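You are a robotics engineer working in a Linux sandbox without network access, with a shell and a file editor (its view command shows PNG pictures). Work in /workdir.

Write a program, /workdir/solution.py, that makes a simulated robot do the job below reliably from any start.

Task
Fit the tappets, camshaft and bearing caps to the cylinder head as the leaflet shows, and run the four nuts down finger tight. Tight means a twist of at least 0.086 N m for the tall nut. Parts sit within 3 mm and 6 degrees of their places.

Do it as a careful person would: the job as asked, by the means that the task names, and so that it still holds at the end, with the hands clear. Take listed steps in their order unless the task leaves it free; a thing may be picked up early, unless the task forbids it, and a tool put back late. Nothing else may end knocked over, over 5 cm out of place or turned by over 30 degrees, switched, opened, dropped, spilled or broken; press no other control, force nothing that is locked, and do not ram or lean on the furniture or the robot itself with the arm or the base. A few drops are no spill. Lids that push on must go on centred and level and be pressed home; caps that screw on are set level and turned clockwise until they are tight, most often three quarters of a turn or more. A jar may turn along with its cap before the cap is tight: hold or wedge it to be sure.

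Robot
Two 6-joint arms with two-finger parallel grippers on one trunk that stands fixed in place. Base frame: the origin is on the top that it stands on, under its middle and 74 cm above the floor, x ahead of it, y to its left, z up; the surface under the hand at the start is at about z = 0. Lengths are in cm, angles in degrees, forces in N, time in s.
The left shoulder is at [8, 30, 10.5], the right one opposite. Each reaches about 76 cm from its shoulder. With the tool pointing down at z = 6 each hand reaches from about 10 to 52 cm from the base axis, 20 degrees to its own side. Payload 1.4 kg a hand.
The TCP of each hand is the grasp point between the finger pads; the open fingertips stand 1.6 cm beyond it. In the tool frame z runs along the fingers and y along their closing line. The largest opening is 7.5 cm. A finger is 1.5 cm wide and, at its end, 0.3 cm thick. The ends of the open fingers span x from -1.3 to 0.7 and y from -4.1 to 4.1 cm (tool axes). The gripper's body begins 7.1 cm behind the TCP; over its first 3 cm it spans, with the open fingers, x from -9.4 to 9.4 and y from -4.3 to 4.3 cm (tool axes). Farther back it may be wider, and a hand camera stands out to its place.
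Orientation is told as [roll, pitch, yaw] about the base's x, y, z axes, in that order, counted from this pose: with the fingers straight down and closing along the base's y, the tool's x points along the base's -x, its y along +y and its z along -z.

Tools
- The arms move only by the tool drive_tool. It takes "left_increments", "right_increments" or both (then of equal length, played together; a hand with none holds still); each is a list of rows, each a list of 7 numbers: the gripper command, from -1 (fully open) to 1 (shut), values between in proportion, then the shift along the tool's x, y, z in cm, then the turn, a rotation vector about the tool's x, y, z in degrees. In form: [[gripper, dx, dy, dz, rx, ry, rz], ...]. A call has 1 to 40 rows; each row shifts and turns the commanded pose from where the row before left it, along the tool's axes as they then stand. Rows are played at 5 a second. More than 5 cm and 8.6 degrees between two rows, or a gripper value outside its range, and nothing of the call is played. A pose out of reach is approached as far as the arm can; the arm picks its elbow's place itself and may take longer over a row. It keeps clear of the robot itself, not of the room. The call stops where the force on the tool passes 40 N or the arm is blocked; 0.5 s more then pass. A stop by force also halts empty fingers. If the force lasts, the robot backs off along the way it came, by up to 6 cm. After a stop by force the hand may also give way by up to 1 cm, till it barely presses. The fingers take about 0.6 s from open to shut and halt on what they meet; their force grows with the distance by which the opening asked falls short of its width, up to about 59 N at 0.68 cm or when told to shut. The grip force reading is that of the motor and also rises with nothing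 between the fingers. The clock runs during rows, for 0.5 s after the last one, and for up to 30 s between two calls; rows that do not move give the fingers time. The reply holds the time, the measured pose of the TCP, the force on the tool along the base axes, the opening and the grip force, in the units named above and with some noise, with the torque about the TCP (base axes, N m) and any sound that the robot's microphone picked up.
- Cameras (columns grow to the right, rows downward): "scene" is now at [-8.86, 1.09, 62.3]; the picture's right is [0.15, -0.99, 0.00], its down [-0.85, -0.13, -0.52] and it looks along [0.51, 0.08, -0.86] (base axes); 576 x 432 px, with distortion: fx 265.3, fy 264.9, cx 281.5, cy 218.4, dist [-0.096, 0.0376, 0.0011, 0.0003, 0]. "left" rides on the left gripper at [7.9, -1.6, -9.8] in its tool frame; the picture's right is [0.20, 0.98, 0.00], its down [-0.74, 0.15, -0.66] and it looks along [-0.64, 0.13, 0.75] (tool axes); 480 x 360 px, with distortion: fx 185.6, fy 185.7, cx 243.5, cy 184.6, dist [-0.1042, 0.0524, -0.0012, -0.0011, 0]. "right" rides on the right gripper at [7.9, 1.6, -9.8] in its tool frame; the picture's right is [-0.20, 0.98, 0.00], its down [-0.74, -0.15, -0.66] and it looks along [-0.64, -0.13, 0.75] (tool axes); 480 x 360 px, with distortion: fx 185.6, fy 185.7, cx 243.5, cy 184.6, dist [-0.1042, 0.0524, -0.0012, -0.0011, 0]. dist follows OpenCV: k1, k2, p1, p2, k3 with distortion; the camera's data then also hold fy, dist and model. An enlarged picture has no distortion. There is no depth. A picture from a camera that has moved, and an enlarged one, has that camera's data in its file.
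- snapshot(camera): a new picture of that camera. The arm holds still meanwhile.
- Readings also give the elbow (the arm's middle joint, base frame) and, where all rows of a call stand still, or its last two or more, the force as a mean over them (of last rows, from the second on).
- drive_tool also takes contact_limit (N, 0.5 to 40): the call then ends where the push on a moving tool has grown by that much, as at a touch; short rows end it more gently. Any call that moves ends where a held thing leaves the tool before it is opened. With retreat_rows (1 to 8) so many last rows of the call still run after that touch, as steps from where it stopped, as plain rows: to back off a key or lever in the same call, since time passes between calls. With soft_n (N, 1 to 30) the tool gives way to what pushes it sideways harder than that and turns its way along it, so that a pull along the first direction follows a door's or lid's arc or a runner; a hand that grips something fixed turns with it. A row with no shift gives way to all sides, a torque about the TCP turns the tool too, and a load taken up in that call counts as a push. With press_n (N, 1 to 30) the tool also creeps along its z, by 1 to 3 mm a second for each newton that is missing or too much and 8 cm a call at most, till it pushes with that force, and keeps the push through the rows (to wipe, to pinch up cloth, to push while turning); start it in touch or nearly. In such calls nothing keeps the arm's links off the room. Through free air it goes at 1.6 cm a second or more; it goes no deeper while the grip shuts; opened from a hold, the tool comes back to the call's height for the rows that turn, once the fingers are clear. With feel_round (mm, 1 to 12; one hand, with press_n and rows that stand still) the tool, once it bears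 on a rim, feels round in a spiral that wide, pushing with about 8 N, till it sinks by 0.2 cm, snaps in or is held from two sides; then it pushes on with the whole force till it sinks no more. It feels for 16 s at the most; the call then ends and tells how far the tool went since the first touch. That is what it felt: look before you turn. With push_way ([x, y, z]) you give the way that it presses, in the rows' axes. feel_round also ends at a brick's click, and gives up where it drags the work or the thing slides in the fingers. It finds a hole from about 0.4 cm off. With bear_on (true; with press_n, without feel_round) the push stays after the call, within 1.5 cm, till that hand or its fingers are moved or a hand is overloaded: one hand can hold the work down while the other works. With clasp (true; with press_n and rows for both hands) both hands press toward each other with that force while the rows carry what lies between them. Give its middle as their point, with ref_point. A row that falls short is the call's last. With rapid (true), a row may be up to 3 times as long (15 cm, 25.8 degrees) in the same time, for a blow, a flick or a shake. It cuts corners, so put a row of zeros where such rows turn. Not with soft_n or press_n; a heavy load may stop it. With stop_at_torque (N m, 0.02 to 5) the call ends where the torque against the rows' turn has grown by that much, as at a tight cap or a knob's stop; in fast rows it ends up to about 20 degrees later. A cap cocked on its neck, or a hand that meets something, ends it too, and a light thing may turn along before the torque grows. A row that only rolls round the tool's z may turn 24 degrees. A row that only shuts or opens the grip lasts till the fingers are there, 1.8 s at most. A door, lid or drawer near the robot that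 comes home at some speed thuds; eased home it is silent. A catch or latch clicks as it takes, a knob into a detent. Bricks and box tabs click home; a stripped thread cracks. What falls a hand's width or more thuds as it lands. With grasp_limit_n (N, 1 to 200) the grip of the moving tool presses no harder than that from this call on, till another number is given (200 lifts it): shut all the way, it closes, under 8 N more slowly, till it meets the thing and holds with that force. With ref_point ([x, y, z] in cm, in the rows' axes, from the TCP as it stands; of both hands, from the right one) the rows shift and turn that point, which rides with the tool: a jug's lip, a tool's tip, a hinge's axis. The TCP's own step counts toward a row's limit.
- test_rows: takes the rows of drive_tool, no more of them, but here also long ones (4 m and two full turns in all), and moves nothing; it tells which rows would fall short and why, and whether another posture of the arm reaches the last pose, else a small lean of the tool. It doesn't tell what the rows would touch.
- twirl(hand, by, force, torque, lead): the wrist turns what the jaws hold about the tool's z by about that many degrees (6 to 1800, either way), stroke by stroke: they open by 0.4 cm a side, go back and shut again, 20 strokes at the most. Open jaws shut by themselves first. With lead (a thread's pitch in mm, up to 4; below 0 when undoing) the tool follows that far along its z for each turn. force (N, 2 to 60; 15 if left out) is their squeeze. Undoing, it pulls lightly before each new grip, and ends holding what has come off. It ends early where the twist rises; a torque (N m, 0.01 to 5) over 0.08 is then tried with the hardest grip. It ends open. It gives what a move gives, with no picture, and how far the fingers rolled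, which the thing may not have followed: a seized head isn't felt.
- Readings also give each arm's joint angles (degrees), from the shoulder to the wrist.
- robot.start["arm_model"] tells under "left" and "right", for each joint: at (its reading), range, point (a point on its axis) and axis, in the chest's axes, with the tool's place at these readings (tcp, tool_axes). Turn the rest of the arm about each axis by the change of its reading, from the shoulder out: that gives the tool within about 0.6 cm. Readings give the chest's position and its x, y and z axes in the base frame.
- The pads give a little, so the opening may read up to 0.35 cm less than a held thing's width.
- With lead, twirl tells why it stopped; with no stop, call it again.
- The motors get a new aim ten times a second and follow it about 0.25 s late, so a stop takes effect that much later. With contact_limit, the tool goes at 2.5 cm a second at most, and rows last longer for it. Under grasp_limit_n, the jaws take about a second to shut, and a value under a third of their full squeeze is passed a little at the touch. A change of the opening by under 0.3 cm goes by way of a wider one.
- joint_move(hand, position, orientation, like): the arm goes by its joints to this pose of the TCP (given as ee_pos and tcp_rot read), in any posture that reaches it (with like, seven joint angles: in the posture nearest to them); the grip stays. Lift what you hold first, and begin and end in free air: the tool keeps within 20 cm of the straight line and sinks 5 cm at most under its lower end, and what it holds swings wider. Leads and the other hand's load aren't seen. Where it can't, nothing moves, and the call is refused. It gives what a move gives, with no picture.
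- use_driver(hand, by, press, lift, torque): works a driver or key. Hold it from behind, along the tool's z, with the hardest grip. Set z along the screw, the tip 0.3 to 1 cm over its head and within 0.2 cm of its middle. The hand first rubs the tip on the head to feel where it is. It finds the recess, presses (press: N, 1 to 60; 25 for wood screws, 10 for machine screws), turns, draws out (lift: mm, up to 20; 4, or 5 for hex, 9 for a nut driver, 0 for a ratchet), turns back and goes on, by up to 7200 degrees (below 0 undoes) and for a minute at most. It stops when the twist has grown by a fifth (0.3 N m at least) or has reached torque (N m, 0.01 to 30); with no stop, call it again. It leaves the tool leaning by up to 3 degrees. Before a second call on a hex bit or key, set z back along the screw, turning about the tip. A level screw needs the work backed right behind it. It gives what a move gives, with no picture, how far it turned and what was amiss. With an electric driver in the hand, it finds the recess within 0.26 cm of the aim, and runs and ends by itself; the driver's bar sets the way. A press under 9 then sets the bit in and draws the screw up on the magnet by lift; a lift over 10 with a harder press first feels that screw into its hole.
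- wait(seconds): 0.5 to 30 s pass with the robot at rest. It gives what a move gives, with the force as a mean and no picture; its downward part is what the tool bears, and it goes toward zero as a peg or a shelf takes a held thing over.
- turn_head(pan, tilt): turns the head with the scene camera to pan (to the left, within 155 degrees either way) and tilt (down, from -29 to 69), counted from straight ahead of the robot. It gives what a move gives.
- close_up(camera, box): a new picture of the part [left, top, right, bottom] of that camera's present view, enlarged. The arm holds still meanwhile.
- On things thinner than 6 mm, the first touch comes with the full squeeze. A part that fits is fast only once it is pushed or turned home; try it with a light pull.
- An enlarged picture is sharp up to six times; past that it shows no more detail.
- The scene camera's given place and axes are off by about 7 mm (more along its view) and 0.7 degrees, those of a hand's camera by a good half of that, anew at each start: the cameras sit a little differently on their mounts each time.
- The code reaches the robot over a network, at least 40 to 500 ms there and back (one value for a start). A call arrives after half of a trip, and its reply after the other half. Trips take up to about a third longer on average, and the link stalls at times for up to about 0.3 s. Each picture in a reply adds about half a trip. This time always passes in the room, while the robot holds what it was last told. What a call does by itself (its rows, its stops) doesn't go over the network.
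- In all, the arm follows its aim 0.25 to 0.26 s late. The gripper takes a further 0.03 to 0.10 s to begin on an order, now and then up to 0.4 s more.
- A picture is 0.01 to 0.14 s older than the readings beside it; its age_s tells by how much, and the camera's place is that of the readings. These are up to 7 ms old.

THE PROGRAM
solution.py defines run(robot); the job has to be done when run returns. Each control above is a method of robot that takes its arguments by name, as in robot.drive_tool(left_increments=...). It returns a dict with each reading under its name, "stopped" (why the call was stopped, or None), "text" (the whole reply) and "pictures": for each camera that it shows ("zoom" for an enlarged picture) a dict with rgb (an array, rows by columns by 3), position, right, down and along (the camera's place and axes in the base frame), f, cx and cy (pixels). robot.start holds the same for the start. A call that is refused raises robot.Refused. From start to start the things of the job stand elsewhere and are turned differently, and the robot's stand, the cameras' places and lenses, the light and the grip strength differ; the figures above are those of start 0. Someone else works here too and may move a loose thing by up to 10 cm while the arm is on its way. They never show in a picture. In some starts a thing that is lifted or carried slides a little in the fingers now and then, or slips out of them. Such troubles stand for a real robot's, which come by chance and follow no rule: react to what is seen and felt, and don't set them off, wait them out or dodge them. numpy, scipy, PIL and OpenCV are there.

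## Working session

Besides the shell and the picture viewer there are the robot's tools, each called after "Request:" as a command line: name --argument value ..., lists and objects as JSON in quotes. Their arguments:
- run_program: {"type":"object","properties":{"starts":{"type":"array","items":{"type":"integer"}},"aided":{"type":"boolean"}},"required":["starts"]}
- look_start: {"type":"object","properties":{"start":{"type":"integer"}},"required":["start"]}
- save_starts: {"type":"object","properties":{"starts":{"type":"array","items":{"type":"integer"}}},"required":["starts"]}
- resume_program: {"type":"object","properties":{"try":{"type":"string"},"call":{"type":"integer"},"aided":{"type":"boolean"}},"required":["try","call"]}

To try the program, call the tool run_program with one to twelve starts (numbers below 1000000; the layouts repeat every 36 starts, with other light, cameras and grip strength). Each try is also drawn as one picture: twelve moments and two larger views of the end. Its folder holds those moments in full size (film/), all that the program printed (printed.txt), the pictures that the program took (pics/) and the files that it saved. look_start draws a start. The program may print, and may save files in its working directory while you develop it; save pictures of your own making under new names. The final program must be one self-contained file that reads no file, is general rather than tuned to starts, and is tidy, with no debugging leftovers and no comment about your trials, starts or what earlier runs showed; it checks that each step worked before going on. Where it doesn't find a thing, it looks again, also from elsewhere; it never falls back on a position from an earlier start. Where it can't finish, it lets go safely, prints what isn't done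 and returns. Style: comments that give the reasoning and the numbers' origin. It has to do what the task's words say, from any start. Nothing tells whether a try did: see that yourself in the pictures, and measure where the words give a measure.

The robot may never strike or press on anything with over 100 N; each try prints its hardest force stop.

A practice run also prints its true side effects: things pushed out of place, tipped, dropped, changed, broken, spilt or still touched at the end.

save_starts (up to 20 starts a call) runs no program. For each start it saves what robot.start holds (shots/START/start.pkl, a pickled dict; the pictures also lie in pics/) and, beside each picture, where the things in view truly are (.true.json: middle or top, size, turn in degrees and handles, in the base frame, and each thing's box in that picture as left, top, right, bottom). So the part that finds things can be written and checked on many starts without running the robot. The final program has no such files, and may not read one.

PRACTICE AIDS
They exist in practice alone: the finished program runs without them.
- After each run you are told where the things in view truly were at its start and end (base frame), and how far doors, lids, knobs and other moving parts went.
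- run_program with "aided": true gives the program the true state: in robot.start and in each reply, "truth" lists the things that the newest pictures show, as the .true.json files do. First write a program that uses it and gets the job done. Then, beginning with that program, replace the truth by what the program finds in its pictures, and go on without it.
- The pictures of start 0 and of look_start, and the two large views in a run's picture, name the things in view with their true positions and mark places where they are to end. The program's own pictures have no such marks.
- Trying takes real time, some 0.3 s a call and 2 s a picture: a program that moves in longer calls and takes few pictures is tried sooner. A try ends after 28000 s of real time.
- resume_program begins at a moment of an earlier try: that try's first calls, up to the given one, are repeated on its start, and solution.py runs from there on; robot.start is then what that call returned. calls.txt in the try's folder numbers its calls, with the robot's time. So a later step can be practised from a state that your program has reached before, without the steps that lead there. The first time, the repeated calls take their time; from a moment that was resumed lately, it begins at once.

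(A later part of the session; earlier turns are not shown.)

```bash
cd /workdir && awk '/^ *1870 /{f=1} /INJECT drop cap/{f=1} f' runs/023_start14/dev.txt | cut -c1-230 | grep -v "sees Head" | head -190
```

```text
     1870 right sees cap held 0.93 85 [ 0.11  0.07 -0.10] [ 0.65 -0.36  0.93]
   INJECT drop cap at [19.14 -5.02 17.67] row 6.4 of 8.6
Setback: a part slipped out of the fingers.
1873 t810 TROUBLE at ['step', 'fit_next', 'bring', 'insert', 'travel'] [('left', array([ 25.81,  37.10,  15.99])), ('right', array([19.14, -5.24, 17.53]))] 
     1882 scene sees cap rank 0 merit 0.73 covered 1.00 0.76 178 
     1882 scene sees nut rank 0 merit 0.23 covered 0.22 0.29 94 
     1882 scene sees cap rank 1 merit 0.50 covered 1.00 0.52 178 
     1882 scene sees cap rank 2 merit 0.86 covered 1.00 0.89 194 
     1883 scene sees nut rank 0 merit 0.86 covered 1.00 0.94 94 
     1884 scene sees nut rank 0 merit 0.91 covered 1.00 0.99 94 
     1885 scene sees nut rank 0 merit 0.90 covered 1.00 0.97 94 
     1886 scene sees nut rank 0 merit 0.90 covered 1.00 0.98 94 
1886 t819 survey: missing [] head [ 21.06 -14.72] -0.35 cpu 327.79 
      cap [ 44.84   0.97   0.86] yaw -3 tilt 180 (array([-0.06, -0.23, -0.04]), -2.0, 180)
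      nut [  6.81 -12.25   0.71] yaw 98 tilt 0 (array([ 0.01,  0.05,  0.01]), -83.0, 0)
      nut [ 37.29 -39.25   0.69] yaw 135 tilt 0 (array([-0.21, -0.15, -0.01]), 135.0, 0)
      nut [ 40.02   6.80   0.69] yaw 118 tilt 0 (array([ 0.02, -0.20, -0.01]), 58.0, 0)
      nut [ 32.49   2.76   0.70] yaw 124 tilt 0 (array([ 0.09, -0.14, -0.00]), 64.0, 0)
1886 t819 move cap left 8.79 [ 44.84   0.97   1.76] [ 41.39  22.83   1.83] lean 165.00 [-38.00  48.00  56.00  64.00 103.00  51.00] [  14.00   31.00  107.00   34.00  153.00    1.00] 
     1890 left sees cap  0.80 202 [ 0.12 -0.12  0.82] [ 0.07 -0.10  0.35]
     1890 left sees cap flipped 0.04 0.76 186 
   1891 stage err [-0.31  0.02 -0.62] [ 0.82  0.42  0.02] F [ 0.00 -1.00 -0.00] op 3.81 0.1
     1892 left sees cap  0.79 202 [ 0.03  0.03 -0.14] [ 0.62  0.12 -0.11]
     1892 left sees cap flipped 0.06 0.78 186 
   1893 stage err [ 0.11 -0.18  0.58] [-0.36 -0.17  0.26] F [-5.00  3.00  0.00] op 3.81 0.0
   1895 shut err [ 0.36 -0.31  0.09] [-0.57 -0.77  0.23] F [-2.00  1.00  1.00] op 2.13 52.1
   1896 lifted  F [-8.00  6.00 -3.00] op 2.13 51.7
     1897 left sees cap held 0.77 165 [ 0.05 -0.04  0.08] [ 0.54  0.42 -1.29]
     1897 left sees cap flipped 0.05 0.79 149 
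     1900 left sees cap held 0.78 165 [ 0.00  0.00 -0.01] [ 0.28 -0.11  0.04]
     1900 left sees cap flipped 0.06 0.77 149 
   1902 set down err [-0.08  0.22 -0.16] [-0.74  0.31  0.13] F [ 0.00  1.00  2.00] op 2.13 52.7
     1906 left sees cap  0.45 199 [ 1.07  0.10 -0.53] [ 0.62 -0.16 -0.45]
     1906 left sees cap flipped 0.01 0.50 186 
Setback: a cap is not where it should be.
1906 t846 TROUBLE at ['step', 'fit_next', 'bring', 'set_down', 'locate'] [('left', array([ 42.42,  25.58,   4.38])), ('right', array([ 25.91, -36.72,  15.86]))] 
     1913 scene sees cap rank 0 merit 0.66 covered 1.00 0.69 186 
     1913 scene sees nut rank 0 merit 0.24 covered 0.29 0.29 94 
     1913 scene sees cap rank 1 merit 0.42 covered 0.99 0.44 186 
     1913 scene sees cap rank 2 merit 0.76 covered 1.00 0.79 202 
     1914 scene sees nut rank 0 merit 0.86 covered 1.00 0.94 94 
     1915 scene sees nut rank 0 merit 0.91 covered 1.00 0.99 94 
     1916 scene sees nut rank 0 merit 0.91 covered 1.00 0.98 94 
     1917 scene sees nut rank 0 merit 0.90 covered 1.00 0.98 94 
1919 t852 patches (array([ 41.68,  20.77,   1.20]), np.float64(16.7), np.float64(8.3)) 
     1920 scene sees cap fallen rank merit 0.81 overlap 1.00 0.85 186 
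     1920 scene sees cap fallen rank merit 0.57 overlap 0.93 0.60 202 
     1920 scene sees cap fallen rank merit 0.91 overlap 1.00 0.95 202 
     1920 scene sees cap fallen rank merit 0.91 overlap 1.00 0.95 202 
     1920 scene sees cap fallen rank merit 0.91 overlap 1.00 0.95 202 
     1920 scene sees cap fallen rank merit 0.81 overlap 1.00 0.85 186 
     1920 scene sees cap fallen rank merit 0.91 overlap 1.00 0.95 202 
     1921 scene sees cap fallen rank merit 0.38 overlap 1.00 0.39 186 
     1926 left sees cap confirm 0.91 0.53 180 [ 0.60 -0.02  0.10] [-2.15  0.67 -1.34]
     1926 left sees cap confirm 0.91 0.53 181 [ 0.57 -0.05  0.12] [-2.03  0.65 -1.36]
     1926 left sees cap confirm 0.91 0.53 177 [ 0.67  0.09  0.01] [-2.45  0.62 -1.41]
     1926 left sees cap confirm 0.91 0.53 177 [ 0.67  0.08  0.01] [   0.87    3.80  178.47]
     1926 left sees cap confirm 0.81 0.52 165 [ 0.54 -0.01  1.94] [178.01  -1.74  -1.31]
     1926 left sees cap confirm 0.81 0.57 161 [ 0.72  0.02  1.92] [177.93  -2.75  -0.51]
     1933 left sees cap confirm 0.91 0.54 168 [ 0.51 -0.01  0.15] [-2.10  1.42 -0.90]
     1933 left sees cap confirm 0.91 0.55 168 [ 0.50 -0.01  0.15] [-2.08  1.53 -0.79]
     1933 left sees cap confirm 0.91 0.54 168 [ 0.50 -0.01  0.15] [-2.08  1.58 -0.74]
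     1933 left sees cap confirm 0.91 0.54 168 [ 0.50 -0.01  0.15] [   2.44    3.25  179.19]
     1933 left sees cap confirm 0.81 0.53 159 [ 0.19  0.07  1.95] [177.82  -1.47  -2.11]
     1933 left sees cap confirm 0.81 0.53 160 [ 0.13  0.03  1.99] [177.96   0.05  -3.60]
     1941 scene sees cap rank 0 merit 0.66 covered 1.00 0.69 186 
     1941 scene sees cap rank 1 merit 0.42 covered 0.96 0.44 202 
     1941 scene sees cap rank 2 merit 0.75 covered 1.00 0.78 202 
1948 t886 viewpoint right 552 ['cap'] 
1956 t891 viewpoint right 302 ['cap'] 
1963 t897 viewpoint right 215 ['cap'] 
     1966 right sees cap rank 0 merit 0.61 covered 1.00 0.63 186 
     1966 right sees cap rank 1 merit 0.37 covered 1.00 0.39 186 
     1966 right sees cap rank 2 merit 0.76 covered 1.00 0.79 202 
1968 t900 survey: missing [] head [ 21.06 -14.72] -0.35 cpu 345.94 
      nut [  6.81 -12.25   0.71] yaw 98 tilt 0 (array([ 0.01,  0.05,  0.01]), -83.0, 0)
      nut [ 37.29 -39.25   0.68] yaw 135 tilt 0 (array([-0.21, -0.15, -0.02]), 135.0, 0)
      nut [ 40.03   6.81   0.69] yaw 118 tilt 0 (array([ 0.03, -0.19, -0.01]), 58.0, 0)
      nut [ 32.49   2.76   0.70] yaw 124 tilt 0 (array([ 0.09, -0.14, -0.00]), 64.0, 0)
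      cap [ 41.53  20.42   0.56] yaw 89 tilt 180 (array([-0.07, -0.68, -0.34]), 89.0, 180)
1968 t900 move cap left 8.17 [ 41.54  20.42   1.46] [ 48.35  24.37   1.83] lean 165.00 [-14.00  20.00 101.00  40.00  87.00 -16.00] [-29.00  37.00  98.00  23.00  30.00  10.00] 
     1972 left sees cap  0.76 202 [ 0.01  0.77  0.49] [-0.29 -0.22  0.82]
     1972 left sees cap flipped 0.02 0.74 186 
   1973 stage err [-0.08  0.14  0.18] [-0.14  0.31  0.15] F [-3.00  0.00  1.00] op 3.81 0.0
     1974 left sees cap  0.76 202 [ 0.01  0.00  0.00] [-0.45  0.12  0.07]
     1974 left sees cap flipped 0.02 0.76 186 
   1975 stage err [ 0.08  0.12  0.15] [-0.06 -0.09 -0.20] F [ 1.00  1.00  2.00] op 3.81 0.1
   1976 shut err [ 0.10  0.10  0.15] [-0.05 -0.09 -0.17] F [ 0.00  2.00  3.00] op 2.1 51.7
   1977 lifted  F [-1.00  1.00 -3.00] op 2.1 51.7
     1978 left sees cap held 0.79 162 [-0.10  0.02  0.11] [-1.52 -0.73 -0.43]
     1978 left sees cap flipped 0.06 0.75 146 
     1981 left sees cap held 0.77 163 [-0.01  0.00 -0.00] [-1.45  0.06  0.15]
     1981 left sees cap flipped 0.12 0.71 146 
   1983 set down err [-0.01 -0.02  0.02] [ 0.28 -0.02  0.09] F [-2.00  0.00  2.00] op 2.1 51.8
     1987 left sees cap  0.43 198 [ 0.27 -0.75  0.40] [ 0.01  1.12  0.22]
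     1987 left sees cap flipped 0.03 0.54 184 
1989 t922 move cap left 8.00 [ 48.21  24.74   0.34] [ 44.95  27.44   0.66] lean 90.00 [-7.00 41.00 72.00 64.00 91.00 12.00] [-25.00  25.00 113.00  27.00  38.00  12.00] 
     1993 left sees cap  0.66 202 [-0.46  0.05 -0.03] [-0.69  1.55 -0.01]
     1993 left sees cap flipped 0.01 0.68 186 
   1994 stage err [ 0.12  0.16  0.26] [ 0.03 -0.11 -0.20] F [ 5.00  0.00  3.00] op 3.39 0.0
     1995 left sees cap  0.28 122 [ 0.09 -0.04 -0.62] [ 0.00 -1.15 -0.02]
     1995 left sees cap flipped 0.01 0.29 75 
Setback: a cap is not where it should be.
1995 t928 TROUBLE at ['step', 'fit_next', 'bring', 'pick', 'locate'] [('left', array([ 47.34,  26.11,   3.45])), ('right', array([ 26.04, -36.62,  16.03]))] 
     2003 scene sees cap rank 0 merit 0.74 covered 1.00 0.77 186 
     2003 scene sees nut rank 0 merit 0.25 covered 0.30 0.30 94 
     2003 scene sees cap rank 1 merit 0.43 covered 1.00 0.45 202 
     2003 scene sees cap rank 2 merit 0.83 covered 1.00 0.87 202 
     2004 scene sees nut rank 0 merit 0.86 covered 1.00 0.93 94 
     2005 scene sees nut rank 0 merit 0.91 covered 1.00 0.99 94 
     2006 scene sees nut rank 0 merit 0.90 covered 1.00 0.98 94 
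     2007 scene sees nut rank 0 merit 0.90 covered 1.00 0.98 94 
2007 t936 survey: missing [] head [ 21.06 -14.72] -0.35 cpu 351.28 
      cap [ 56.28  21.86   0.82] yaw 72 tilt 180 (array([-0.02, -0.34, -0.08]), 73.0, 180)
      nut [  6.80 -12.25   0.71] yaw 98 tilt 0 (array([ 0.00,  0.05,  0.01]), -83.0, 0)
      nut [ 37.29 -39.25   0.68] yaw 135 tilt 0 (array([-0.21, -0.15, -0.02]), 135.0, 0)
      nut [ 40.02   6.80   0.69] yaw 116 tilt 0 (array([ 0.02, -0.20, -0.01]), 58.0, 0)
      nut [ 32.49   2.76   0.70] yaw 124 tilt 0 (array([ 0.09, -0.14, -0.00]), 64.0, 0)
2007 t936 move cap left 9.24 [ 56.29  21.86   1.72] [ 35.39  15.24   1.83] lean 158.00 [-9.00 46.00 61.00 48.00 94.00  6.00] [  1.00  21.00 125.00  18.00 153.00  -6.00] 
     2011 left sees cap  0.81 202 [ 0.31  0.41  1.14] [-0.21  0.52  0.18]
     2011 left sees cap flipped 0.03 0.78 186 
   2012 stage err [ 0.13 -0.02 -0.07] [-0.07  0.08 -0.03] F [ 0.00 -0.00  3.00] op 3.78 0.2
     2013 left sees cap  0.80 202 [-0.03 -0.02 -0.02] [-0.07  0.21 -0.03]
     2013 left sees cap flipped 0.05 0.78 186 
   2014 stage err [ 0.26  0.01  0.22] [-0.01 -0.53  0.06] F [ 4.00 -1.00  2.00] op 3.78 0.1
   2015 shut err [ 0.26  0.00  0.21] [-0.01 -0.53 -0.03] F [-1.00 -0.00  2.00] op 2.1 51.9
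   2016 lifted  F [-3.00  0.00 -2.00] op 2.1 52.3
     2017 left sees cap held 0.84 166 [-0.01 -0.02  0.00] [ 0.30  0.12 -0.81]
     2017 left sees cap flipped 0.06 0.82 150 
     2020 left sees cap held 0.75 167 [ 0.10 -0.08 -0.07] [-2.37  0.21 -0.01]
     2020 left sees cap flipped 0.13 0.69 124 
   2022 set down err [ 0.06  0.24 -0.05] [-1.41  0.05  0.27] F [ 1.00  1.00  1.00] op 2.1 52.0
     2026 left sees cap  0.34 202 [ 0.97  0.35  0.39] [-0.08  0.34 -0.24]
     2026 left sees cap flipped 0.10 0.37 182 
Setback: a cap is not where it should be.
2026 t958 TROUBLE at ['step', 'fit_next', 'bring', 'set_down', 'locate'] [('left', array([ 36.99,  17.81,   4.52])), ('right', array([ 26.04, -36.62,  16.03]))] 
     2033 scene sees cap rank 0 merit 0.70 covered 1.00 0.73 186 
     2033 scene sees nut rank 0 merit 0.22 covered 0.28 0.27 94 
     2033 scene sees cap rank 1 merit 0.45 covered 1.00 0.47 186 
     2033 scene sees cap rank 2 merit 0.78 covered 1.00 0.81 202 
     2034 scene sees nut rank 0 merit 0.87 covered 1.00 0.94 94 
     2035 scene sees nut rank 0 merit 0.91 covered 1.00 0.99 94 
     2036 scene sees nut rank 0 merit 0.91 covered 1.00 0.99 94 
     2037 scene sees nut rank 0 merit 0.90 covered 1.00 0.98 94 
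2039 t965 patches (array([ 34.92,  13.07,   1.20]), np.float64(16.8), np.float64(8.4)) 
     2040 scene sees cap fallen rank merit 0.81 overlap 1.00 0.84 186 
     2040 scene sees cap fallen rank merit 0.58 overlap 0.94 0.60 186 
     2040 scene sees cap fallen rank merit 0.92 overlap 1.00 0.95 202 
     2040 scene sees cap fallen rank merit 0.52 overlap 0.96 0.54 186 
     2040 scene sees cap fallen rank merit 0.81 overlap 1.00 0.85 186 
     2040 scene sees cap fallen rank merit 0.92 overlap 1.00 0.95 202 
     2040 scene sees cap fallen rank merit 0.81 overlap 1.00 0.84 186 
     2041 scene sees cap fallen rank merit 0.26 overlap 1.00 0.27 186 
     2042 scene sees cap fallen rank merit 0.25 overlap 1.00 0.26 202 
     2043 scene sees cap fallen rank merit 0.33 overlap 1.00 0.34 186 
     2048 left sees cap confirm 0.91 0.81 153 [ 0.63 -0.03 -0.02] [-2.97  1.23 -0.56]
     2048 left sees cap confirm 0.91 0.82 152 [ 0.63 -0.03 -0.02] [-3.02  1.23 -0.55]
     2048 left sees cap confirm 0.81 0.71 138 [ 0.68  0.07  1.77] [  -0.47 -178.37    4.73]
     2048 left sees cap confirm 0.81 0.70 138 [ 0.68  0.07  1.77] [176.94  -0.40  -2.50]
     2048 left sees cap confirm 0.80 0.72 138 [ 0.68  0.07  1.77] [  -0.49 -178.39    4.72]
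2048 t976 confirmed [ 34.82  13.46   0.28] 177.45 [('bearing', [34.9, 13.3, 0.9], 67.0, 180)]
2050 t980 survey: missing [] head [ 21.06 -14.72] -0.35 cpu 360.73 
      nut [  6.81 -12.25   0.71] yaw 98 tilt 0 (array([ 0.01,  0.05,  0.01]), -83.0, 0)
      nut [ 37.29 -39.25   0.69] yaw 135 tilt 0 (array([-0.21, -0.15, -0.01]), 135.0, 0)
      nut [ 40.02   6.80   0.70] yaw 116 tilt 0 (array([ 0.02, -0.20,  0.00]), 58.0, 0)
      nut [ 32.48   2.76   0.71] yaw 123 tilt 0 (array([ 0.08, -0.14,  0.01]), 64.0, 0)
      cap [ 34.82  13.46   0.28] yaw 67 tilt 177 (array([-0.08,  0.16, -0.62]), 67.0, 180)
2050 t980 move cap left 8.21 [ 34.81  13.42   1.18] [ 26.92   9.25   1.83] lean 180.00 [-30.00  28.00  92.00  57.00  88.00 -10.00] [-11.00  -0.00 159.00 -24.00 141.00 -52.00] 
     2054 left sees cap  0.74 202 [-0.02 -0.08  0.21] [ 0.66 -2.41  1.05]
     2054 left sees cap flipped -0.01 0.76 186 
Setback: the cap is the other way up.
2054 t985 TROUBLE at ['step', 'fit_next', 'bring', 'pick', 'locate', 'sight'] [('left', array([ 36.27,  12.63,   5.85])), ('right', array([ 26.04, -36.62,  16.03]))] 
2057 t990 move cap left 7.28 [34.82 13.32 -0.79] the cap at 6.0 cm lean 30.00 [-31.00   2.00 131.00  13.00  87.00  -9.00] [-74.00  25.00  73.00  69.00  62.00 -74.00] 
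     2061 left sees cap  0.83 186 [-0.10 -0.03  0.13] [-2.73 -1.38  0.72]
     2061 left sees cap flipped 0.01 0.84 202 
   2062 stage err [ 0.17 -0.14  0.07] [-0.08  0.14  0.14] F [ 2.00  0.00  3.00] op 3.81 0.1
     2063 left sees cap  0.80 186 [ 0.01  0.12  0.09] [ 1.85 -0.26  0.28]
     2063 left sees cap flipped -0.04 0.85 202 
Setback: the cap is the other way up.
2063 t995 TROUBLE at ['step', 'fit_next', 'bring', 'pick', 'locate', 'sight'] [('left', array([ 36.54,  12.38,   3.00])), ('right', array([ 26.04, -36.62,  16.03]))] 
2067 t1002 move cap left 9.30 [ 34.88  13.18   1.21] [ 46.20  34.11   1.83] lean 165.00 [-30.00  14.00 111.00  37.00  88.00 -10.00] [-16.00  35.00 102.00  26.00  29.00   5.00] 
     2071 left sees cap  0.77 202 [ 0.03  0.09  0.12] [-0.81 -0.79  0.55]
     2071 left sees cap flipped 0.03 0.78 186 
   2072 stage err [-0.24  0.02  0.28] [-0.13  0.04 -0.05] F [ 1.00 -0.00  3.00] op 3.81 0.1
     2073 left sees cap  0.81 202 [ 0.07 -0.01 -0.08] [ 1.03  0.50 -0.13]
     2073 left sees cap flipped 0.04 0.80 186 
   2074 stage err [-0.12 -0.11  0.27] [-0.03  0.09  0.27] F [-0.00 -2.00  4.00] op 3.81 0.1
   2075 shut err [-0.12 -0.10  0.20] [ 0.07 -0.01  0.27] F [ 0.00 -1.00  3.00] op 2.1 51.6
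   2076 lifted  F [ 4.00 -2.00 -2.00] op 2.1 51.8
     2077 left sees cap held 0.80 163 [-0.01  0.01  0.01] [ 0.24  0.26  0.37]
```

```bash
cd /workdir && cat rl.py | head -60; cat t45.py; python3 rl.py c4 023:1 600 607 620 629 644 651 668 690
```

```text
"""run logs: rl.py RUN n n n  -> fits at these calls drawn to v/a.png"""
from dev import *
import cv2
G=load_src(); globals().update(G)
def runpath(r): return r if os.path.isdir(r) else glob.glob('/workdir/runs/%s*_start%s'%tuple(r.split(':')))[0]
def unpack(r):
    r=dict(r)
    if r.get('pictures'): r['pictures']={k:dict(p,rgb=cv2.imdecode(p['rgb'],1)) for k,p in r['pictures'].items()}
    return r
def load(run):
    calls,fits=[],[]
    with open(runpath(run)+'/log.pkl','rb') as f:
        while True:
            try: x=pickle.load(f)
            except Exception: break
            if x[0]=='fit': fits.append(dict(x[2],n=x[1]))
            else: calls.append(x)
    return calls,fits
MODELS={'large tappet':Tappet('large tappet',1.45),'small tappet':Tappet('small tappet',1.2),'nut':Nut(),'cap':Cap(),'camshaft':Camshaft(),'Head':Head(),'Leaflet':Leaflet()}
def view_at(calls,n):
    p=unpack(calls[n][2])['pictures']; return View(p.get('zoom') or list(p.values())[0])
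def fit_view(calls,f):
    n=f['n']
    while not calls[n][2].get('pictures'): n-=1
    v=view_at(calls,n); v.pose=f['pose']; m=MODELS[f['name']]
    return v,(plain(m) if f['plain'] else m),[Solid(c,p) for c,p in f['screens']]
def show(items,cols=3,scale=1.2,raw=False):
    imgs,labels=[],[]
    for run,ns in items:
        calls,fits=load(run)
        for n in ns:
            F=[f for f in fits if f['n']==n]
            if F:
                f=max(F,key=lambda f:f['score']); v,m,s=fit_view(calls,f)
                im=draw(v,m,f['T'],s,scale,G) if not raw else cv2.resize(v.rgb,None,fx=scale,fy=scale); labels.append('%s %d %s %.2f'%(run,n,f['name'],f['score']))
            else: im=cv2.resize(view_at(calls,n).rgb,None,fx=scale,fy=scale); labels.append('%s %d'%(run,n))
            imgs.append(cv2.resize(im,(int(480*scale),int(360*scale)),interpolation=cv2.INTER_AREA))
    sheet('/workdir/v/a.png',imgs,cols,labels)
if __name__=='__main__':
    items=[]; raw=False; scale=1.1; cols=3
    for a in sys.argv[1:]:
        if a=='raw': raw=True
        elif a.startswith('x'): scale=float(a[1:])
        elif a.startswith('c'): cols=int(a[1:])
        elif ':' in a: items.append((a,[]))
        else: items[-1][1].append(int(a))
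    show(items,cols,scale,raw)
from rl import *
calls,fits=load(sys.argv[1]); side=sys.argv[2]
for n in range(int(sys.argv[3]),int(sys.argv[4])+1):
    name,kw,r=calls[n]
    rows=kw.get(side+'_increments') or []
    if name in('drive_tool',): print(n,len(rows),np.array(rows)[:,1:].sum(0) if len(rows) else '',r.get(side+'_ee_pos'),r.get(side+'_contact_force'),r.get(side+'_moment'),r.get(side+'_joint angles'),r.get(side+'_opening'),[l[:170] for l in r['text'].split('\n') if 'row' in l or 'reach' in l or 'sound' in l])
    else: print(n,name,r['text'][:140] if name=='test_rows' else '')
```

```bash
cd /workdir && python3 t45.py 023_start1 left 621 630 2>&1 | cut -c1-260 | head -40; grep -h -A14 "move cap .* lean \(1[4-8][0-9]\|90\)" runs/019_*/dev.txt runs/020_*/dev.txt runs/021_*/dev.txt | grep "move cap\|Setback\|set down" | cut -c1-200 | head -60
```

```text
Traceback (most recent call last):
  File "/workdir/t45.py", line 2, in <module>
    calls,fits=load(sys.argv[1]); side=sys.argv[2]
               ~~~~^^^^^^^^^^^^^
  File "/workdir/rl.py", line 12, in load
    with open(runpath(run)+'/log.pkl','rb') as f:
              ~~~~~~~^^^^^
  File "/workdir/rl.py", line 5, in runpath
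    def runpath(r): return r if os.path.isdir(r) else glob.glob('/workdir/runs/%s*_start%s'%tuple(r.split(':')))[0]
                                                                ~~~~~~~~~~~~~~~~~~~~~~~~~~~^~~~~~~~~~~~~~~~~~~~
TypeError: not enough arguments for format stringgrep: runs/019_*/dev.txt: No such file or directory
```

```bash
cd /workdir && python3 t45.py 023:1 left 612 630 2>&1 | cut -c1-260 | head -40; for f in runs/01[5-9]_*/printed.txt runs/02[0-2]_*/dev.txt; do grep -H -A22 "move cap .* lean \(1[4-8][0-9]\|90\)" $f | grep "move cap\|Setback\|set down" | cut -c1-200; done | head -60
```

```text
612 test_rows every row is in reach
613 9 [ -9.51 -19.43  14.44  10.14  12.11  36.84] [39.48, 19.6, 6.22] [-5.4, 2.4, -2.2] [0.0, 0.08, -0.07] [17.8, 16.8, 0.0, 98.8, 52.3, 91.1, -0.1] 3.81 []
614 close_up 
615 2 [ 1.2  -0.03  2.76  0.33  0.81 -1.02] [39.52, 19.58, 3.8] [1.6, -1.0, 1.6] [0.07, 0.09, -0.06] [17.7, 18.0, 0.0, 102.8, 46.9, 91.1, 0.4] 3.81 []
616 close_up 
617 2 [ 0.31 -0.03  1.46  0.08  0.12  0.25] [39.42, 19.53, 2.31] [0.6, 1.5, 1.5] [-0.03, 0.07, -0.05] [17.8, 18.9, 0.0, 105.2, 43.6, 91.1, 0.5] 3.81 []
618 5 [0. 0. 0. 0. 0. 0.] [39.42, 19.54, 2.27] [0.3, -0.9, 2.8] [-0.01, 0.01, -0.02] [17.8, 18.9, 0.0, 105.3, 43.4, 91.0, 0.5] 2.11 []
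619 3 [-1.34  0.14 -4.51  0.08 -1.78 -0.05] [39.35, 19.57, 5.72] [-0.3, 0.3, -3.3] [-0.07, -0.03, -0.03] [17.8, 16.8, 0.0, 100.0, 51.1, 91.1, 0.5] 2.11 []
620 close_up 
621 test_rows every row is in reach
622 9 [  6.06  13.15   6.45 -62.26  11.24   1.05] [39.48, 36.26, 5.22] [0.0, -0.9, 1.4] [-0.1, 0.13, 0.0] [14.7, 23.5, 0.0, 113.0, 38.3, 151.9, 3.8] 2.11 []
623 close_up 
624 2 [ 0.23 -1.85  0.9  -0.5  -0.69  1.04] [39.52, 36.26, 3.08] [-0.4, 0.1, 2.7] [-0.17, 0.02, 0.02] [14.8, 26.4, 0.0, 114.9, 33.3, 152.5, 3.7] 2.11 []
625 3 [ 0.08 -0.56  0.27  0.    0.    0.01] [39.53, 36.27, 2.51] [-0.1, -0.4, 1.2] [-0.11, 0.04, -0.02] [14.8, 27.2, 0.0, 115.3, 32.1, 152.5, 3.6] 2.11 []
626 3 [0. 0. 0. 0. 0. 0.] [39.52, 36.39, 2.86] [-0.6, -0.6, 1.4] [0.02, 0.02, 0.01] [14.9, 27.2, 0.0, 115.3, 32.2, 153.6, 3.5] 2.92 []
627 5 [-0.75  0.82 -2.75 -0.09 -1.22 -2.12] [39.11, 34.55, 3.98] [0.3, 1.2, -3.3] [-0.06, 0.02, -0.06] [18.0, 26.7, 0.0, 112.5, 40.8, 153.6, 10.0] 2.92 []
628 1 [-0.33  1.38 -0.53  0.43  0.11 -0.28] [39.15, 34.53, 5.58] [-3.5, 5.1, -1.2] [-0.01, 0.04, -0.05] [17.9, 24.9, 0.0, 111.0, 44.2, 153.6, 10.2] 2.92 []
629 close_up 
630 9 [ 0.7   0.04 -0.06  0.17  0.57  0.71] [39.21, 34.59, 5.54] [-0.3, -0.1, -0.6] [0.01, 0.01, 0.06] [17.8, 24.9, 0.0, 110.7, 44.3, 153.3, 10.3] 2.92 []
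runs/019_start4/printed.txt:738 t1376 move cap right 9.57 [ 31.62 -10.40  11.45] [ 34.52 -39.12   1.83] lean 172.00 [  39.00   18.00   84.00   75.00  106.00   38.00] [-48.00  20.00 129.00  19.00  29.0
runs/019_start4/printed.txt-Setback: a cap is not where it should be.
runs/019_start4/printed.txt:792 t1501 move cap right 8.85 [ 33.55 -29.76   1.05] [ 46.01 -34.91   0.66] lean 90.00 [  9.00  14.00 114.00  57.00  97.00 -65.00] [ 13.00  32.00 105.00  31.00 142.00 -22.0
runs/019_start4/printed.txt-Setback: a cap is not where it should be.
runs/019_start4/printed.txt:828 t1557 move cap right 10.15 [ 31.31 -10.78   9.83] [ 41.88 -43.84   1.83] lean 180.00 [  36.00    3.00  105.00   53.00  100.00   34.00] [  3.00  20.00 136.00 -22.00 134.
runs/019_start4/printed.txt-Setback: a cap is not where it should be.
runs/019_start5/printed.txt:508 t801 move cap right 8.24 [ 21.76 -10.77   1.05] [ 44.12 -31.76   0.66] lean 90.00 [ 58.00  11.00 117.00  53.00  89.00 -23.00] [-26.00  22.00 122.00   6.00  43.00  40.00
runs/019_start5/printed.txt-   521 set down err [-0.17 -0.02 -0.07] [ 0.56 -0.30  0.14] F [ 0.00 -1.00  2.00] op 1.78 51.1
runs/019_start5/printed.txt-526 t834 move cap right 5.57 [ 43.58 -31.96  -0.26] the cap at 6.0 cm lean 22.00 [   3.00   17.00  109.00   41.00  107.00   54.00] [  57.00   18.00   84.00   66.00  107.00 
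```

View /workdir/v/a.png

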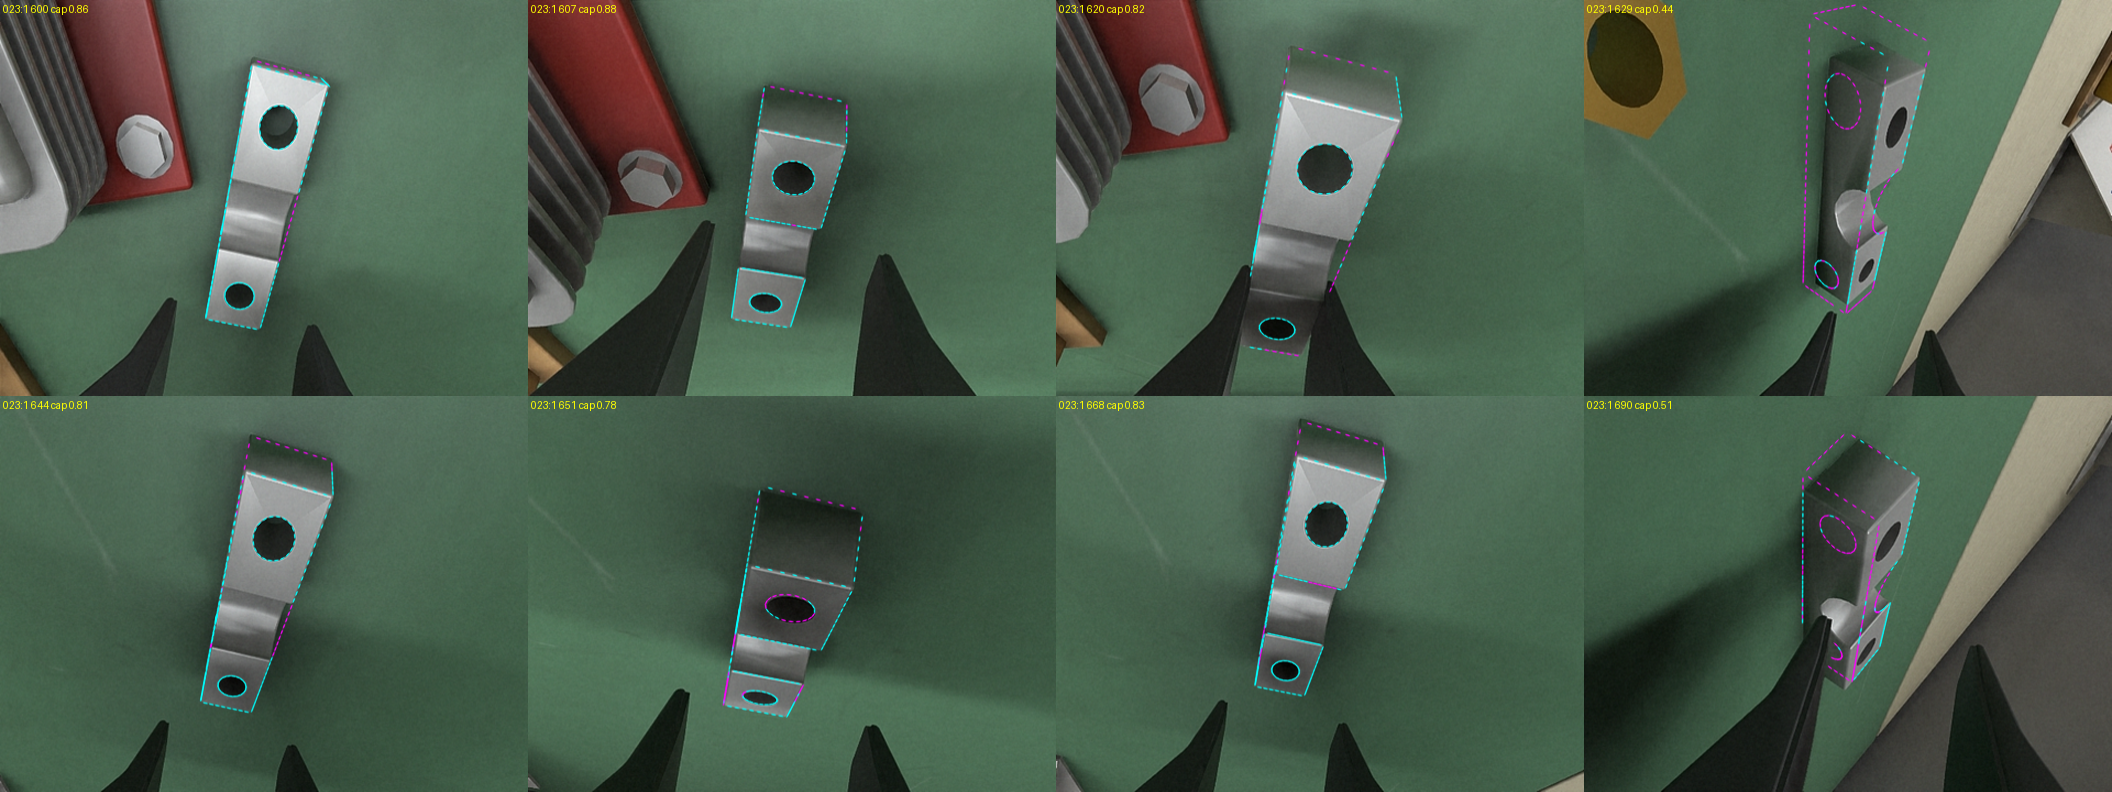

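```bash
cd /workdir && awk '/INJECT drop cap/{f=1} f' runs/023_start9/dev.txt | cut -c1-200 | grep -v "sees Head\|sees nut\|^      nut\|rank [012] merit\|viewpoint" | awk '/fallen rank/{ if ($8+0<0.5) next } /confirm /{ if ($6+0<0.5) next } {print}' | head -120; sed -n 620,632p runs/023_start1/calls.txt | cut -c1-150
```

```text
   INJECT drop cap at [23.35 -5.75 16.78] row 6.3 of 6.8
Setback: a part slipped out of the fingers.
411 t557 TROUBLE at ['step', 'fit_next', 'bring', 'insert', 'travel'] [('left', array([ 25.78,  36.98,  16.27])), ('right', array([23.41, -5.78, 16.78]))] 
427 t568 patches (array([24.56, -7.39, 11.50]), np.float64(28.6), np.float64(12.1)) (array([37.10, -9.96,  1.20]), np.float64(2.7), np.float64(3.8)) 
     428 scene sees cap fallen rank merit 0.63 overlap 0.81 0.69 90 
     429 scene sees cap fallen rank merit 0.65 overlap 0.94 0.72 82 
     429 scene sees cap fallen rank merit 0.50 overlap 0.61 0.52 149 
     441 right sees cap confirm 0.61 0.62 97 [-0.10  0.06 -0.03] [-3.82  0.54  0.66]
537 t751 survey: missing ['cap'] head [ 26.08   0.25] 0.14 cpu 131.12 
      cap [ 26.87  30.78   0.85] yaw 176 tilt 0 (array([-0.03, -0.02, -0.05]), -5.0, 0)
539 t751 move cap left 5.36 [26.87 30.78 -0.05] the cap at 6.0 cm lean 0.00 [ -1.00 -11.00 139.00  50.00  92.00  90.00] [-47.00   9.00  96.00  73.00  92.00 -51.00] 
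     543 left sees cap  0.76 186 [-0.05  0.18 -0.20] [-0.03 -0.17 -0.48]
     543 left sees cap flipped 0.12 0.64 202 
   544 stage err [-0.28  0.04 -0.13] [ 0.03  0.03 -0.13] F [ 1.00  2.00  4.00] op 3.8 0.0
     545 left sees cap  0.75 186 [ 0.05 -0.01  0.04] [ 0.22 -0.27  0.07]
     545 left sees cap flipped 0.21 0.65 202 
   546 stage err [-0.19 -0.06 -0.16] [ 0.19 -0.15  0.04] F [-4.00  3.00  1.00] op 3.8 0.1
   547 shut err [-0.16 -0.10 -0.23] [ 0.30 -0.05  0.15] F [ 1.00  2.00  2.00] op 2.15 57.9
   548 lifted  F [-3.00 -2.00 -5.00] op 2.15 57.8
     549 left sees cap held 0.95 81 [ 0.02  0.07  0.05] [-0.12 -0.02  0.96]
     549 left sees cap flipped 0.29 0.85 98 
     552 left sees cap held 0.94 80 [-0.01 -0.01  0.00] [-0.20  0.09 -0.09]
   559 hover err [-0.10 -0.10 -0.12] [-0.20  0.14  0.09] F [ 3.00 -2.00  2.00] op 2.15 58.3
   560 peck err [-0.04 -0.09 -0.59] [-0.03 -0.27  0.03] F [ 4.00 -4.00  2.00] op 2.15 58.1
   563 seat err [-0.01 -0.08  0.24] [ 0.53 -0.81 -0.10] F [ 4.00 -4.00  7.00] op 2.15 58.1
     567 left sees cap  0.89 70 [ 0.08 -0.02 -0.02] [ 0.16 -0.42  0.18]
567 t786    seat off [ 0.02 -0.03  0.06] [ 0.16 -0.42  0.18] [('bearing', [26.0, 6.3, 10.9], 90.0, 0)]
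Setback: a cap is not to be found.
570 t792 TROUBLE at ['step', 'fit_next'] [('left', array([ 25.65,  36.74,  16.29])), ('right', array([ 26.15, -37.21,  16.49]))] 
580 t793 patches (array([37.09, -9.97,  1.20]), np.float64(2.7), np.float64(3.8)) 
     581 scene sees cap fallen rank merit 0.67 overlap 0.89 0.74 80 
640 t885 survey: missing [] head [ 26.06   0.24] 0.15 cpu 163.57 
      cap [ 60.51 -27.80   1.09] yaw 118 tilt 90 (array([ 35.01, -20.40, -10.51]), 115.0, 62)
Setback: no hand can stand the cap up.
640 t885 TROUBLE at ['step', 'fit_next'] [('left', array([ 25.59,  37.01,  16.27])), ('right', array([ 26.17, -37.38,  16.62]))] 
650 t888 patches (array([37.10, -9.98,  1.20]), np.float64(2.8), np.float64(3.8)) 
     651 scene sees cap fallen rank merit 0.57 overlap 0.54 0.70 72 
701 t972 survey: missing [] head [ 26.06   0.24] 0.15 cpu 191.19 
      cap [ 56.29 -35.99   0.89] yaw -151 tilt 0 (array([ 30.79, -28.59, -10.71]), 115.0, 62)
701 t972 move cap right 7.09 [ 56.29 -35.99  -0.01] the cap at -6.0 cm lean 15.00 [ -4.00  50.00  55.00  66.00 102.00  54.00] [  56.00    2.00  101.00   66.00  102.00   52.00] 
     705 right sees cap  0.12 186 [-1.31 -0.80  0.12] [-0.00 -0.01 -0.66]
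     705 right sees cap flipped -0.01 0.13 144 
Setback: a cap is not where it should be.
705 t977 TROUBLE at ['step', 'fit_next', 'bring', 'pick', 'locate'] [('left', array([ 25.74,  37.07,  16.18])), ('right', array([ 55.15, -33.42,   6.11]))] 
719 t986 patches (array([37.08, -9.97,  1.20]), np.float64(2.7), np.float64(3.8)) 
     734 right sees cap confirm 0.65 0.32 137 [ 1.25 -1.68  0.14] [-3.29  2.91  1.35]
784 t1090 survey: missing [] head [ 26.06   0.24] 0.15 cpu 220.37 
      cap [ 55.82 -34.32   0.89] yaw -149 tilt 0 (array([ 30.32, -26.92, -10.71]), 115.0, 62)
784 t1090 move cap right 7.84 [ 55.82 -34.32  -0.01] the cap at -6.0 cm lean 8.00 [-4.00 54.00 48.00 72.00 96.00 52.00] [ 52.00   6.00  97.00  70.00  96.00  49.00] 
     788 right sees cap  0.13 186 [-1.22 -0.90  0.09] [ 0.00 -0.01  0.38]
     788 right sees cap flipped -0.00 0.13 142 
Setback: a cap is not where it should be.
788 t1095 TROUBLE at ['step', 'fit_next', 'bring', 'pick', 'locate'] [('left', array([ 25.82,  37.06,  16.20])), ('right', array([ 54.77, -32.10,   6.39]))] 
802 t1103 patches (array([37.09, -9.96,  1.20]), np.float64(2.7), np.float64(3.8)) 
     803 scene sees cap fallen rank merit 0.57 overlap 0.44 0.85 74 
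901 t1239 survey: missing ['cap'] head [ 26.06   0.24] 0.16 cpu 258.81 
Setback: a cap is not to be found.
901 t1239 TROUBLE at ['step', 'fit_next'] [('left', array([ 25.63,  37.12,  16.32])), ('right', array([ 26.02, -37.11,  16.82]))] 
911 t1241 patches (array([37.09, -9.96,  1.20]), np.float64(2.7), np.float64(3.8)) 
994 t1364 survey: missing [] head [ 26.06   0.24] 0.16 cpu 301.55 
      cap [ 54.18 -26.89   1.09] yaw 91 tilt 90 (array([ 28.68, -19.49, -10.51]), 115.0, 62)
Setback: no hand can stand the cap up.
994 t1364 TROUBLE at ['step', 'fit_next'] [('left', array([ 25.60,  36.96,  16.23])), ('right', array([ 26.16, -37.10,  16.76]))] 
1004 t1367 patches (array([37.09, -9.96,  1.20]), np.float64(2.7), np.float64(3.8)) 
     1005 scene sees cap fallen rank merit 0.52 overlap 0.39 0.87 97 
     1005 scene sees cap fallen rank merit 0.68 overlap 0.89 0.75 74 
     1014 left sees cap confirm 0.68 0.39 111 [ 0.35  2.95  0.09] [ 0.04  0.07  0.18]
     1021 right sees cap confirm 0.67 0.30 109 [ 0.06  2.52  0.22] [-2.19  0.55 -0.08]
1115 t1534 survey: missing ['cap'] head [ 26.06   0.24] 0.16 cpu 346.59 
Setback: a cap is not to be found.
1115 t1534 TROUBLE at ['step', 'fit_next'] [('left', array([ 25.74,  36.91,  16.15])), ('right', array([ 26.30, -37.22,  16.69]))] 
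1125 t1535 patches (array([37.08, -9.97,  1.20]), np.float64(2.7), np.float64(3.8)) 
     1126 scene sees cap fallen rank merit 0.57 overlap 0.42 0.88 112 
     1126 scene sees cap fallen rank merit 0.59 overlap 0.94 0.66 72 
     1142 left sees cap confirm 0.57 0.41 144 [-1.21 -1.91  1.95] [121.14  98.72 -21.67]
     1142 left sees cap confirm 0.61 0.42 169 [-0.76 -2.02  1.96] [130.29  86.56 -19.35]
1236 t1702 survey: missing [] head [ 26.06   0.24] 0.16 cpu 387.54 
      cap [ 61.30 -27.02   0.94] yaw -94 tilt 1 (array([ 35.80, -19.62, -10.66]), 115.0, 62)
Setback: no hand can bring the cap.
1236 t1702 TROUBLE at ['step', 'fit_next'] [('left', array([ 25.62,  37.08,  16.18])), ('right', array([ 26.36, -37.43,  16.81]))] 
1246 t1704 patches (array([37.08, -9.96,  1.20]), np.float64(2.7), np.float64(3.8)) 
     1247 scene sees cap fallen rank merit 0.51 overlap 0.61 0.58 56 
1342 t1840 survey: missing [] head [ 26.06   0.24] 0.16 cpu 423.02 
      cap [ 55.28 -32.38   1.12] yaw 113 tilt 90 (array([ 29.78, -24.98, -10.48]), 115.0, 62)
1342 t1840 move cap right 14.95 [ 56.00 -31.85   1.12] [ 41.92 -33.96   0.66] lean 90.00 [ -2.00  47.00  60.00  58.00 107.00  47.00] [ 11.00   2.00 154.00 -31.00 109.00 -63.00] 
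     1346 right sees cap  0.15 202 [-0.20 -0.05 -1.64] [ 0.09  4.69  0.03]
     1346 right sees cap flipped -0.02 0.17 186 
Setback: a cap is not where it should be.
1346 t1845 TROUBLE at ['step', 'fit_next', 'bring', 'pick', 'locate'] [('left', array([ 25.65,  37.04,  15.99])), ('right', array([ 56.08, -33.26,   6.96]))] 
1360 t1854 patches (array([37.04, -9.97,  1.20]), np.float64(2.7), np.float64(3.8)) 
1414 t1938 survey: missing [] head [ 26.06   0.23] 0.16 cpu 452.37 
      cap [ 57.53 -28.52   1.09] yaw 93 tilt 90 (array([ 32.03, -21.12, -10.51]), 115.0, 62)
Setback: no hand can stand the cap up.
1414 t1938 TROUBLE at ['step', 'fit_next'] [('left', array([ 25.75,  37.07,  16.22])), ('right', array([ 26.10, -37.23,  16.79]))] 
Not done: the cap at -6.0 cm is not fitted; the nut at -2.8, -6.0 cm is not fitted; the nut at -2.8, 6.0 cm is not fitted; the nut at 2.8, -6.0 cm is not fitted; the nut at 2.8, 6.0 cm is not fitted.
real 2250 cpu 454
620 944.0 s close_up
621 944.7 s test_rows
622 947.5 s drive_tool
623 947.9 s close_up
624 949.5 s drive_tool
625 951.0 s drive_tool
626 952.7 s drive_tool
627 954.6 s drive_tool
628 955.9 s drive_tool
629 956.4 s close_up
630 959.5 s drive_tool
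631 959.9 s test_rows
632 962.6 s drive_tool
```

```bash
cd /workdir && awk '/INJECT drop small/{f=1} f' runs/023_start4/dev.txt | cut -c1-330 | grep -v "sees Head\|sees nut\|^      nut\|rank [012] merit\|viewpoint\|stops so far: 1, the hardest at 40 N'\]" | head -60
```

```text
   INJECT drop small tappet at [ 25.99   5.97  14.55] row 4.5 of 7.6
Setback: a part slipped out of the fingers.
320 t518 TROUBLE at ['step', 'fit_next', 'bring', 'insert', 'travel'] [('left', array([ 25.96,   5.98,  14.56])), ('right', array([ 25.96, -37.65,  17.18]))] 
     328 scene sees camshaft  0.74 413 
337 t530 survey: missing [] head [31.04 -4.71] 0.31 cpu 117.68 
      camshaft [44.04 -5.03  3.63] yaw 90 tilt 2 (array([ 0.04, -0.33, -0.07]), -90.0, 0)
      cap [ 40.31 -44.36   0.82] yaw -74 tilt 0 (array([ 0.21,  0.04, -0.08]), -74.0, 0)
      cap [ 32.76  17.28   0.82] yaw -112 tilt 0 (array([-0.04, -0.02, -0.08]), -113.0, 0)
      small tappet [ 43.03 -31.42   1.21] yaw 90 tilt 0 (array([ 0.13,  0.08, -0.09]), -99.0, 0)
      small tappet [ 21.16   6.55   1.12] yaw 91 tilt 90 (array([ 0.06, -0.05, -0.08]), -90.0, 91)
356 t530 move small tappet left 10.73 [ 19.86   6.52   1.13] [  7.50 -14.85   1.20] lean 120.00 [-59.00 -14.00 146.00  21.00  74.00 -63.00] [-91.00  34.00  86.00  48.00  65.00 -66.00] 
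     360 left sees small tappet  0.73 106 [-0.06 -0.06 -0.01] [-0.15  0.63 -0.00]
     360 left sees small tappet flipped 0.16 0.54 140 
   361 stage err [-0.04  0.06 -0.05] [-0.12  0.07  0.37] F [ 2.00  1.00  3.00] op 4.01 0.0
     362 left sees small tappet  0.81 104 [-0.07 -0.04 -0.11] [-0.02  0.70 -0.00]
     362 left sees small tappet flipped 0.37 0.57 140 
   363 !! ['stops so far: 1, the hardest at 40 N', 'stopped in row 1 (left hand): the force on the tool passed its limit at 40 N (the readings are from after the stop); the commanded pose is now the measured one']
   363 stage err [ 0.04  0.25  0.37] [-0.15 -0.29  0.54] F [-1.00 -0.00  0.00] op 4.01 0.3
Setback: the hand does not get to the small tappet.
363 t584 TROUBLE at ['step', 'fit_next', 'bring', 'pick'] [('left', array([ 20.75,   6.87,   2.28])), ('right', array([ 25.96, -37.65,  17.18]))] 
369 t593 move small tappet left 10.67 [ 19.74   6.42   1.27] [ 14.32 -15.34   1.20] lean 120.00 [-64.00  -2.00 131.00  38.00  67.00 -65.00] [-79.00  29.00  95.00  27.00  88.00 -11.00] 
     373 left sees small tappet  0.80 104 [ 0.01 -0.02  0.01] [ 0.06 -0.00  0.00]
   374 stage err [-0.02 -0.03 -0.05] [-0.29  0.17  0.04] F [-1.00 -2.00  3.00] op 4.01 0.0
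     375 left sees small tappet  0.83 104 [-0.00  0.03  0.06] [-0.27  0.06 -0.01]
   376 stage err [-0.07  0.11 -0.14] [-0.40  0.20  0.19] F [-2.00 -1.00  3.00] op 4.01 0.1
   377 shut err [-0.06  0.10 -0.14] [-0.40  0.20  0.19] F [-1.00  1.00  2.00] op 2.26 57.0
   378 lifted  F [ 0.00  3.00 -4.00] op 2.26 57.0
     379 left sees small tappet held 0.82 82 [ 0.03  0.00 -0.03] [-0.27 -0.17 -0.00]
     382 left sees small tappet held 0.81 83 [-0.04 -0.02 -0.11] [ 0.02  0.52  0.00]
   386 set down err [ 0.10 -0.13  0.14] [-0.17 -0.47 -0.05] F [ 1.00 -3.00  6.00] op 2.26 56.8
     390 left sees small tappet  0.81 101 [-0.17  0.04  0.36] [ 0.83  1.13  0.00]
393 t647 move small tappet right 6.58 [ 14.48 -15.66   1.37] [ 47.96 -27.30   0.53] lean 60.00 [  6.00  -3.00 148.00  59.00  62.00  78.00] [   7.00   18.00  111.00   17.00   98.00    2.00] 
     397 right sees small tappet  0.81 66 [ 0.05 -0.24 -0.43] [-0.78  0.30 -0.02]
   398 stage err [-0.17 -0.20 -0.12] [ 0.63 -0.35  0.47] F [ 1.00 -1.00  1.00] op 3.97 0.1
     399 right sees small tappet  0.84 106 [ 0.24 -0.03  0.01] [ 0.11  0.22  0.00]
   400 stage err [ 0.02 -0.02  0.67] [ 0.59  0.69  1.13] F [ 1.00 -5.00 12.00] op 3.95 0.0
   404 shut err [ 0.34  0.63  0.30] [-0.43  4.25  1.04] F [ 3.00 -5.00 16.00] op 2.26 57.2
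   405 lifted  F [-1.00 -0.00 -2.00] op 2.26 57.6
     406 right sees small tappet held 0.91 65 [-0.20  0.09 -0.29] [ 1.21  0.86  0.12]
     409 right sees small tappet held 0.89 65 [ 0.05 -0.01  0.01] [-0.06 -0.08 -0.01]
   411 set down err [-0.26 -0.17 -0.09] [ 0.30  0.85 -0.10] F [ 0.00 -0.00  1.00] op 2.26 56.5
     415 right sees small tappet  0.90 140 [-1.30 -0.22 -0.42] [-0.74  0.40  0.00]
417 t690 move small tappet right 4.84 [ 47.31 -27.70  -0.42] the small tappet at -9.6 cm lean 15.00 [  3.00  31.00  87.00  49.00  87.00 -10.00] [ 31.00   2.00 109.00  56.00  86.00 -13.00] 
     421 right sees small tappet  0.89 140 [ 0.00  0.07 -0.05] [ 0.10 -0.01 -0.04]
   422 stage err [-0.16 -0.13 -0.05] [ 0.27  0.08 -0.09] F [ 1.00 -0.00  4.00] op 3.95 0.2
     423 right sees small tappet  0.84 140 [-0.00  0.04  0.02] [ 0.03 -0.02 -0.00]
   424 stage err [-0.07 -0.14 -0.09] [ 0.28  0.19 -0.08] F [ 3.00 -1.00  2.00] op 3.95 0.2
   425 shut err [-0.11 -0.13 -0.18] [ 0.22  0.29 -0.05] F [-1.00 -0.00  2.00] op 2.24 56.8
   426 lifted  F [ 0.00  1.00 -3.00] op 2.24 57.2
     427 right sees small tappet held 0.87 90 [ 0.04  0.01 -0.04] [ 0.11 -0.17  0.01]
     430 right sees small tappet held 0.89 90 [-0.01 -0.00  0.00] [-0.08  0.08  0.00]
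   437 hover err [-0.07 -0.11 -0.33] [ 0.04  0.63  0.15] F [ 2.00  2.00  1.00] op 2.24 57.5
   439 peck err [ 0.05 -0.04 -0.68] [ 0.04  0.04  0.16] F [ 3.00  3.00  2.00] op 2.24 56.8
   439 seat err [ 0.05 -0.04 -0.08] [ 0.04  0.04  0.16] F [ 3.00  3.00  2.00] op 2.24 56.8
     443 right sees small tappet  0.73 140 [-0.06  0.01 -0.04] [ 0.03  0.50 -0.00]
443 t725    seat off [-0.01  0.00 -0.11] [ 0.03  0.50 -0.00] [('small b', [31.0, -14.3, 7.3], -28.0, 0)]
446 t729 move small tappet right 4.57 [ 43.03 -31.43  -0.09] the small tappet at 9.6 cm lean 15.00 [ -2.00  21.00 101.00  44.00  89.00  -1.00] [ 53.00  31.00  71.00  64.00  92.00   9.00] 
     450 right sees small tappet  0.86 142 [-0.23 -0.25 -0.26] [-0.69  0.26 -0.04]
     450 right sees small tappet flipped 0.17 0.69 104 
   451 stage err [-0.07 -0.19 -0.04] [ 0.50  0.35  0.06] F [ 3.00  1.00  2.00] op 3.95 0.1
```

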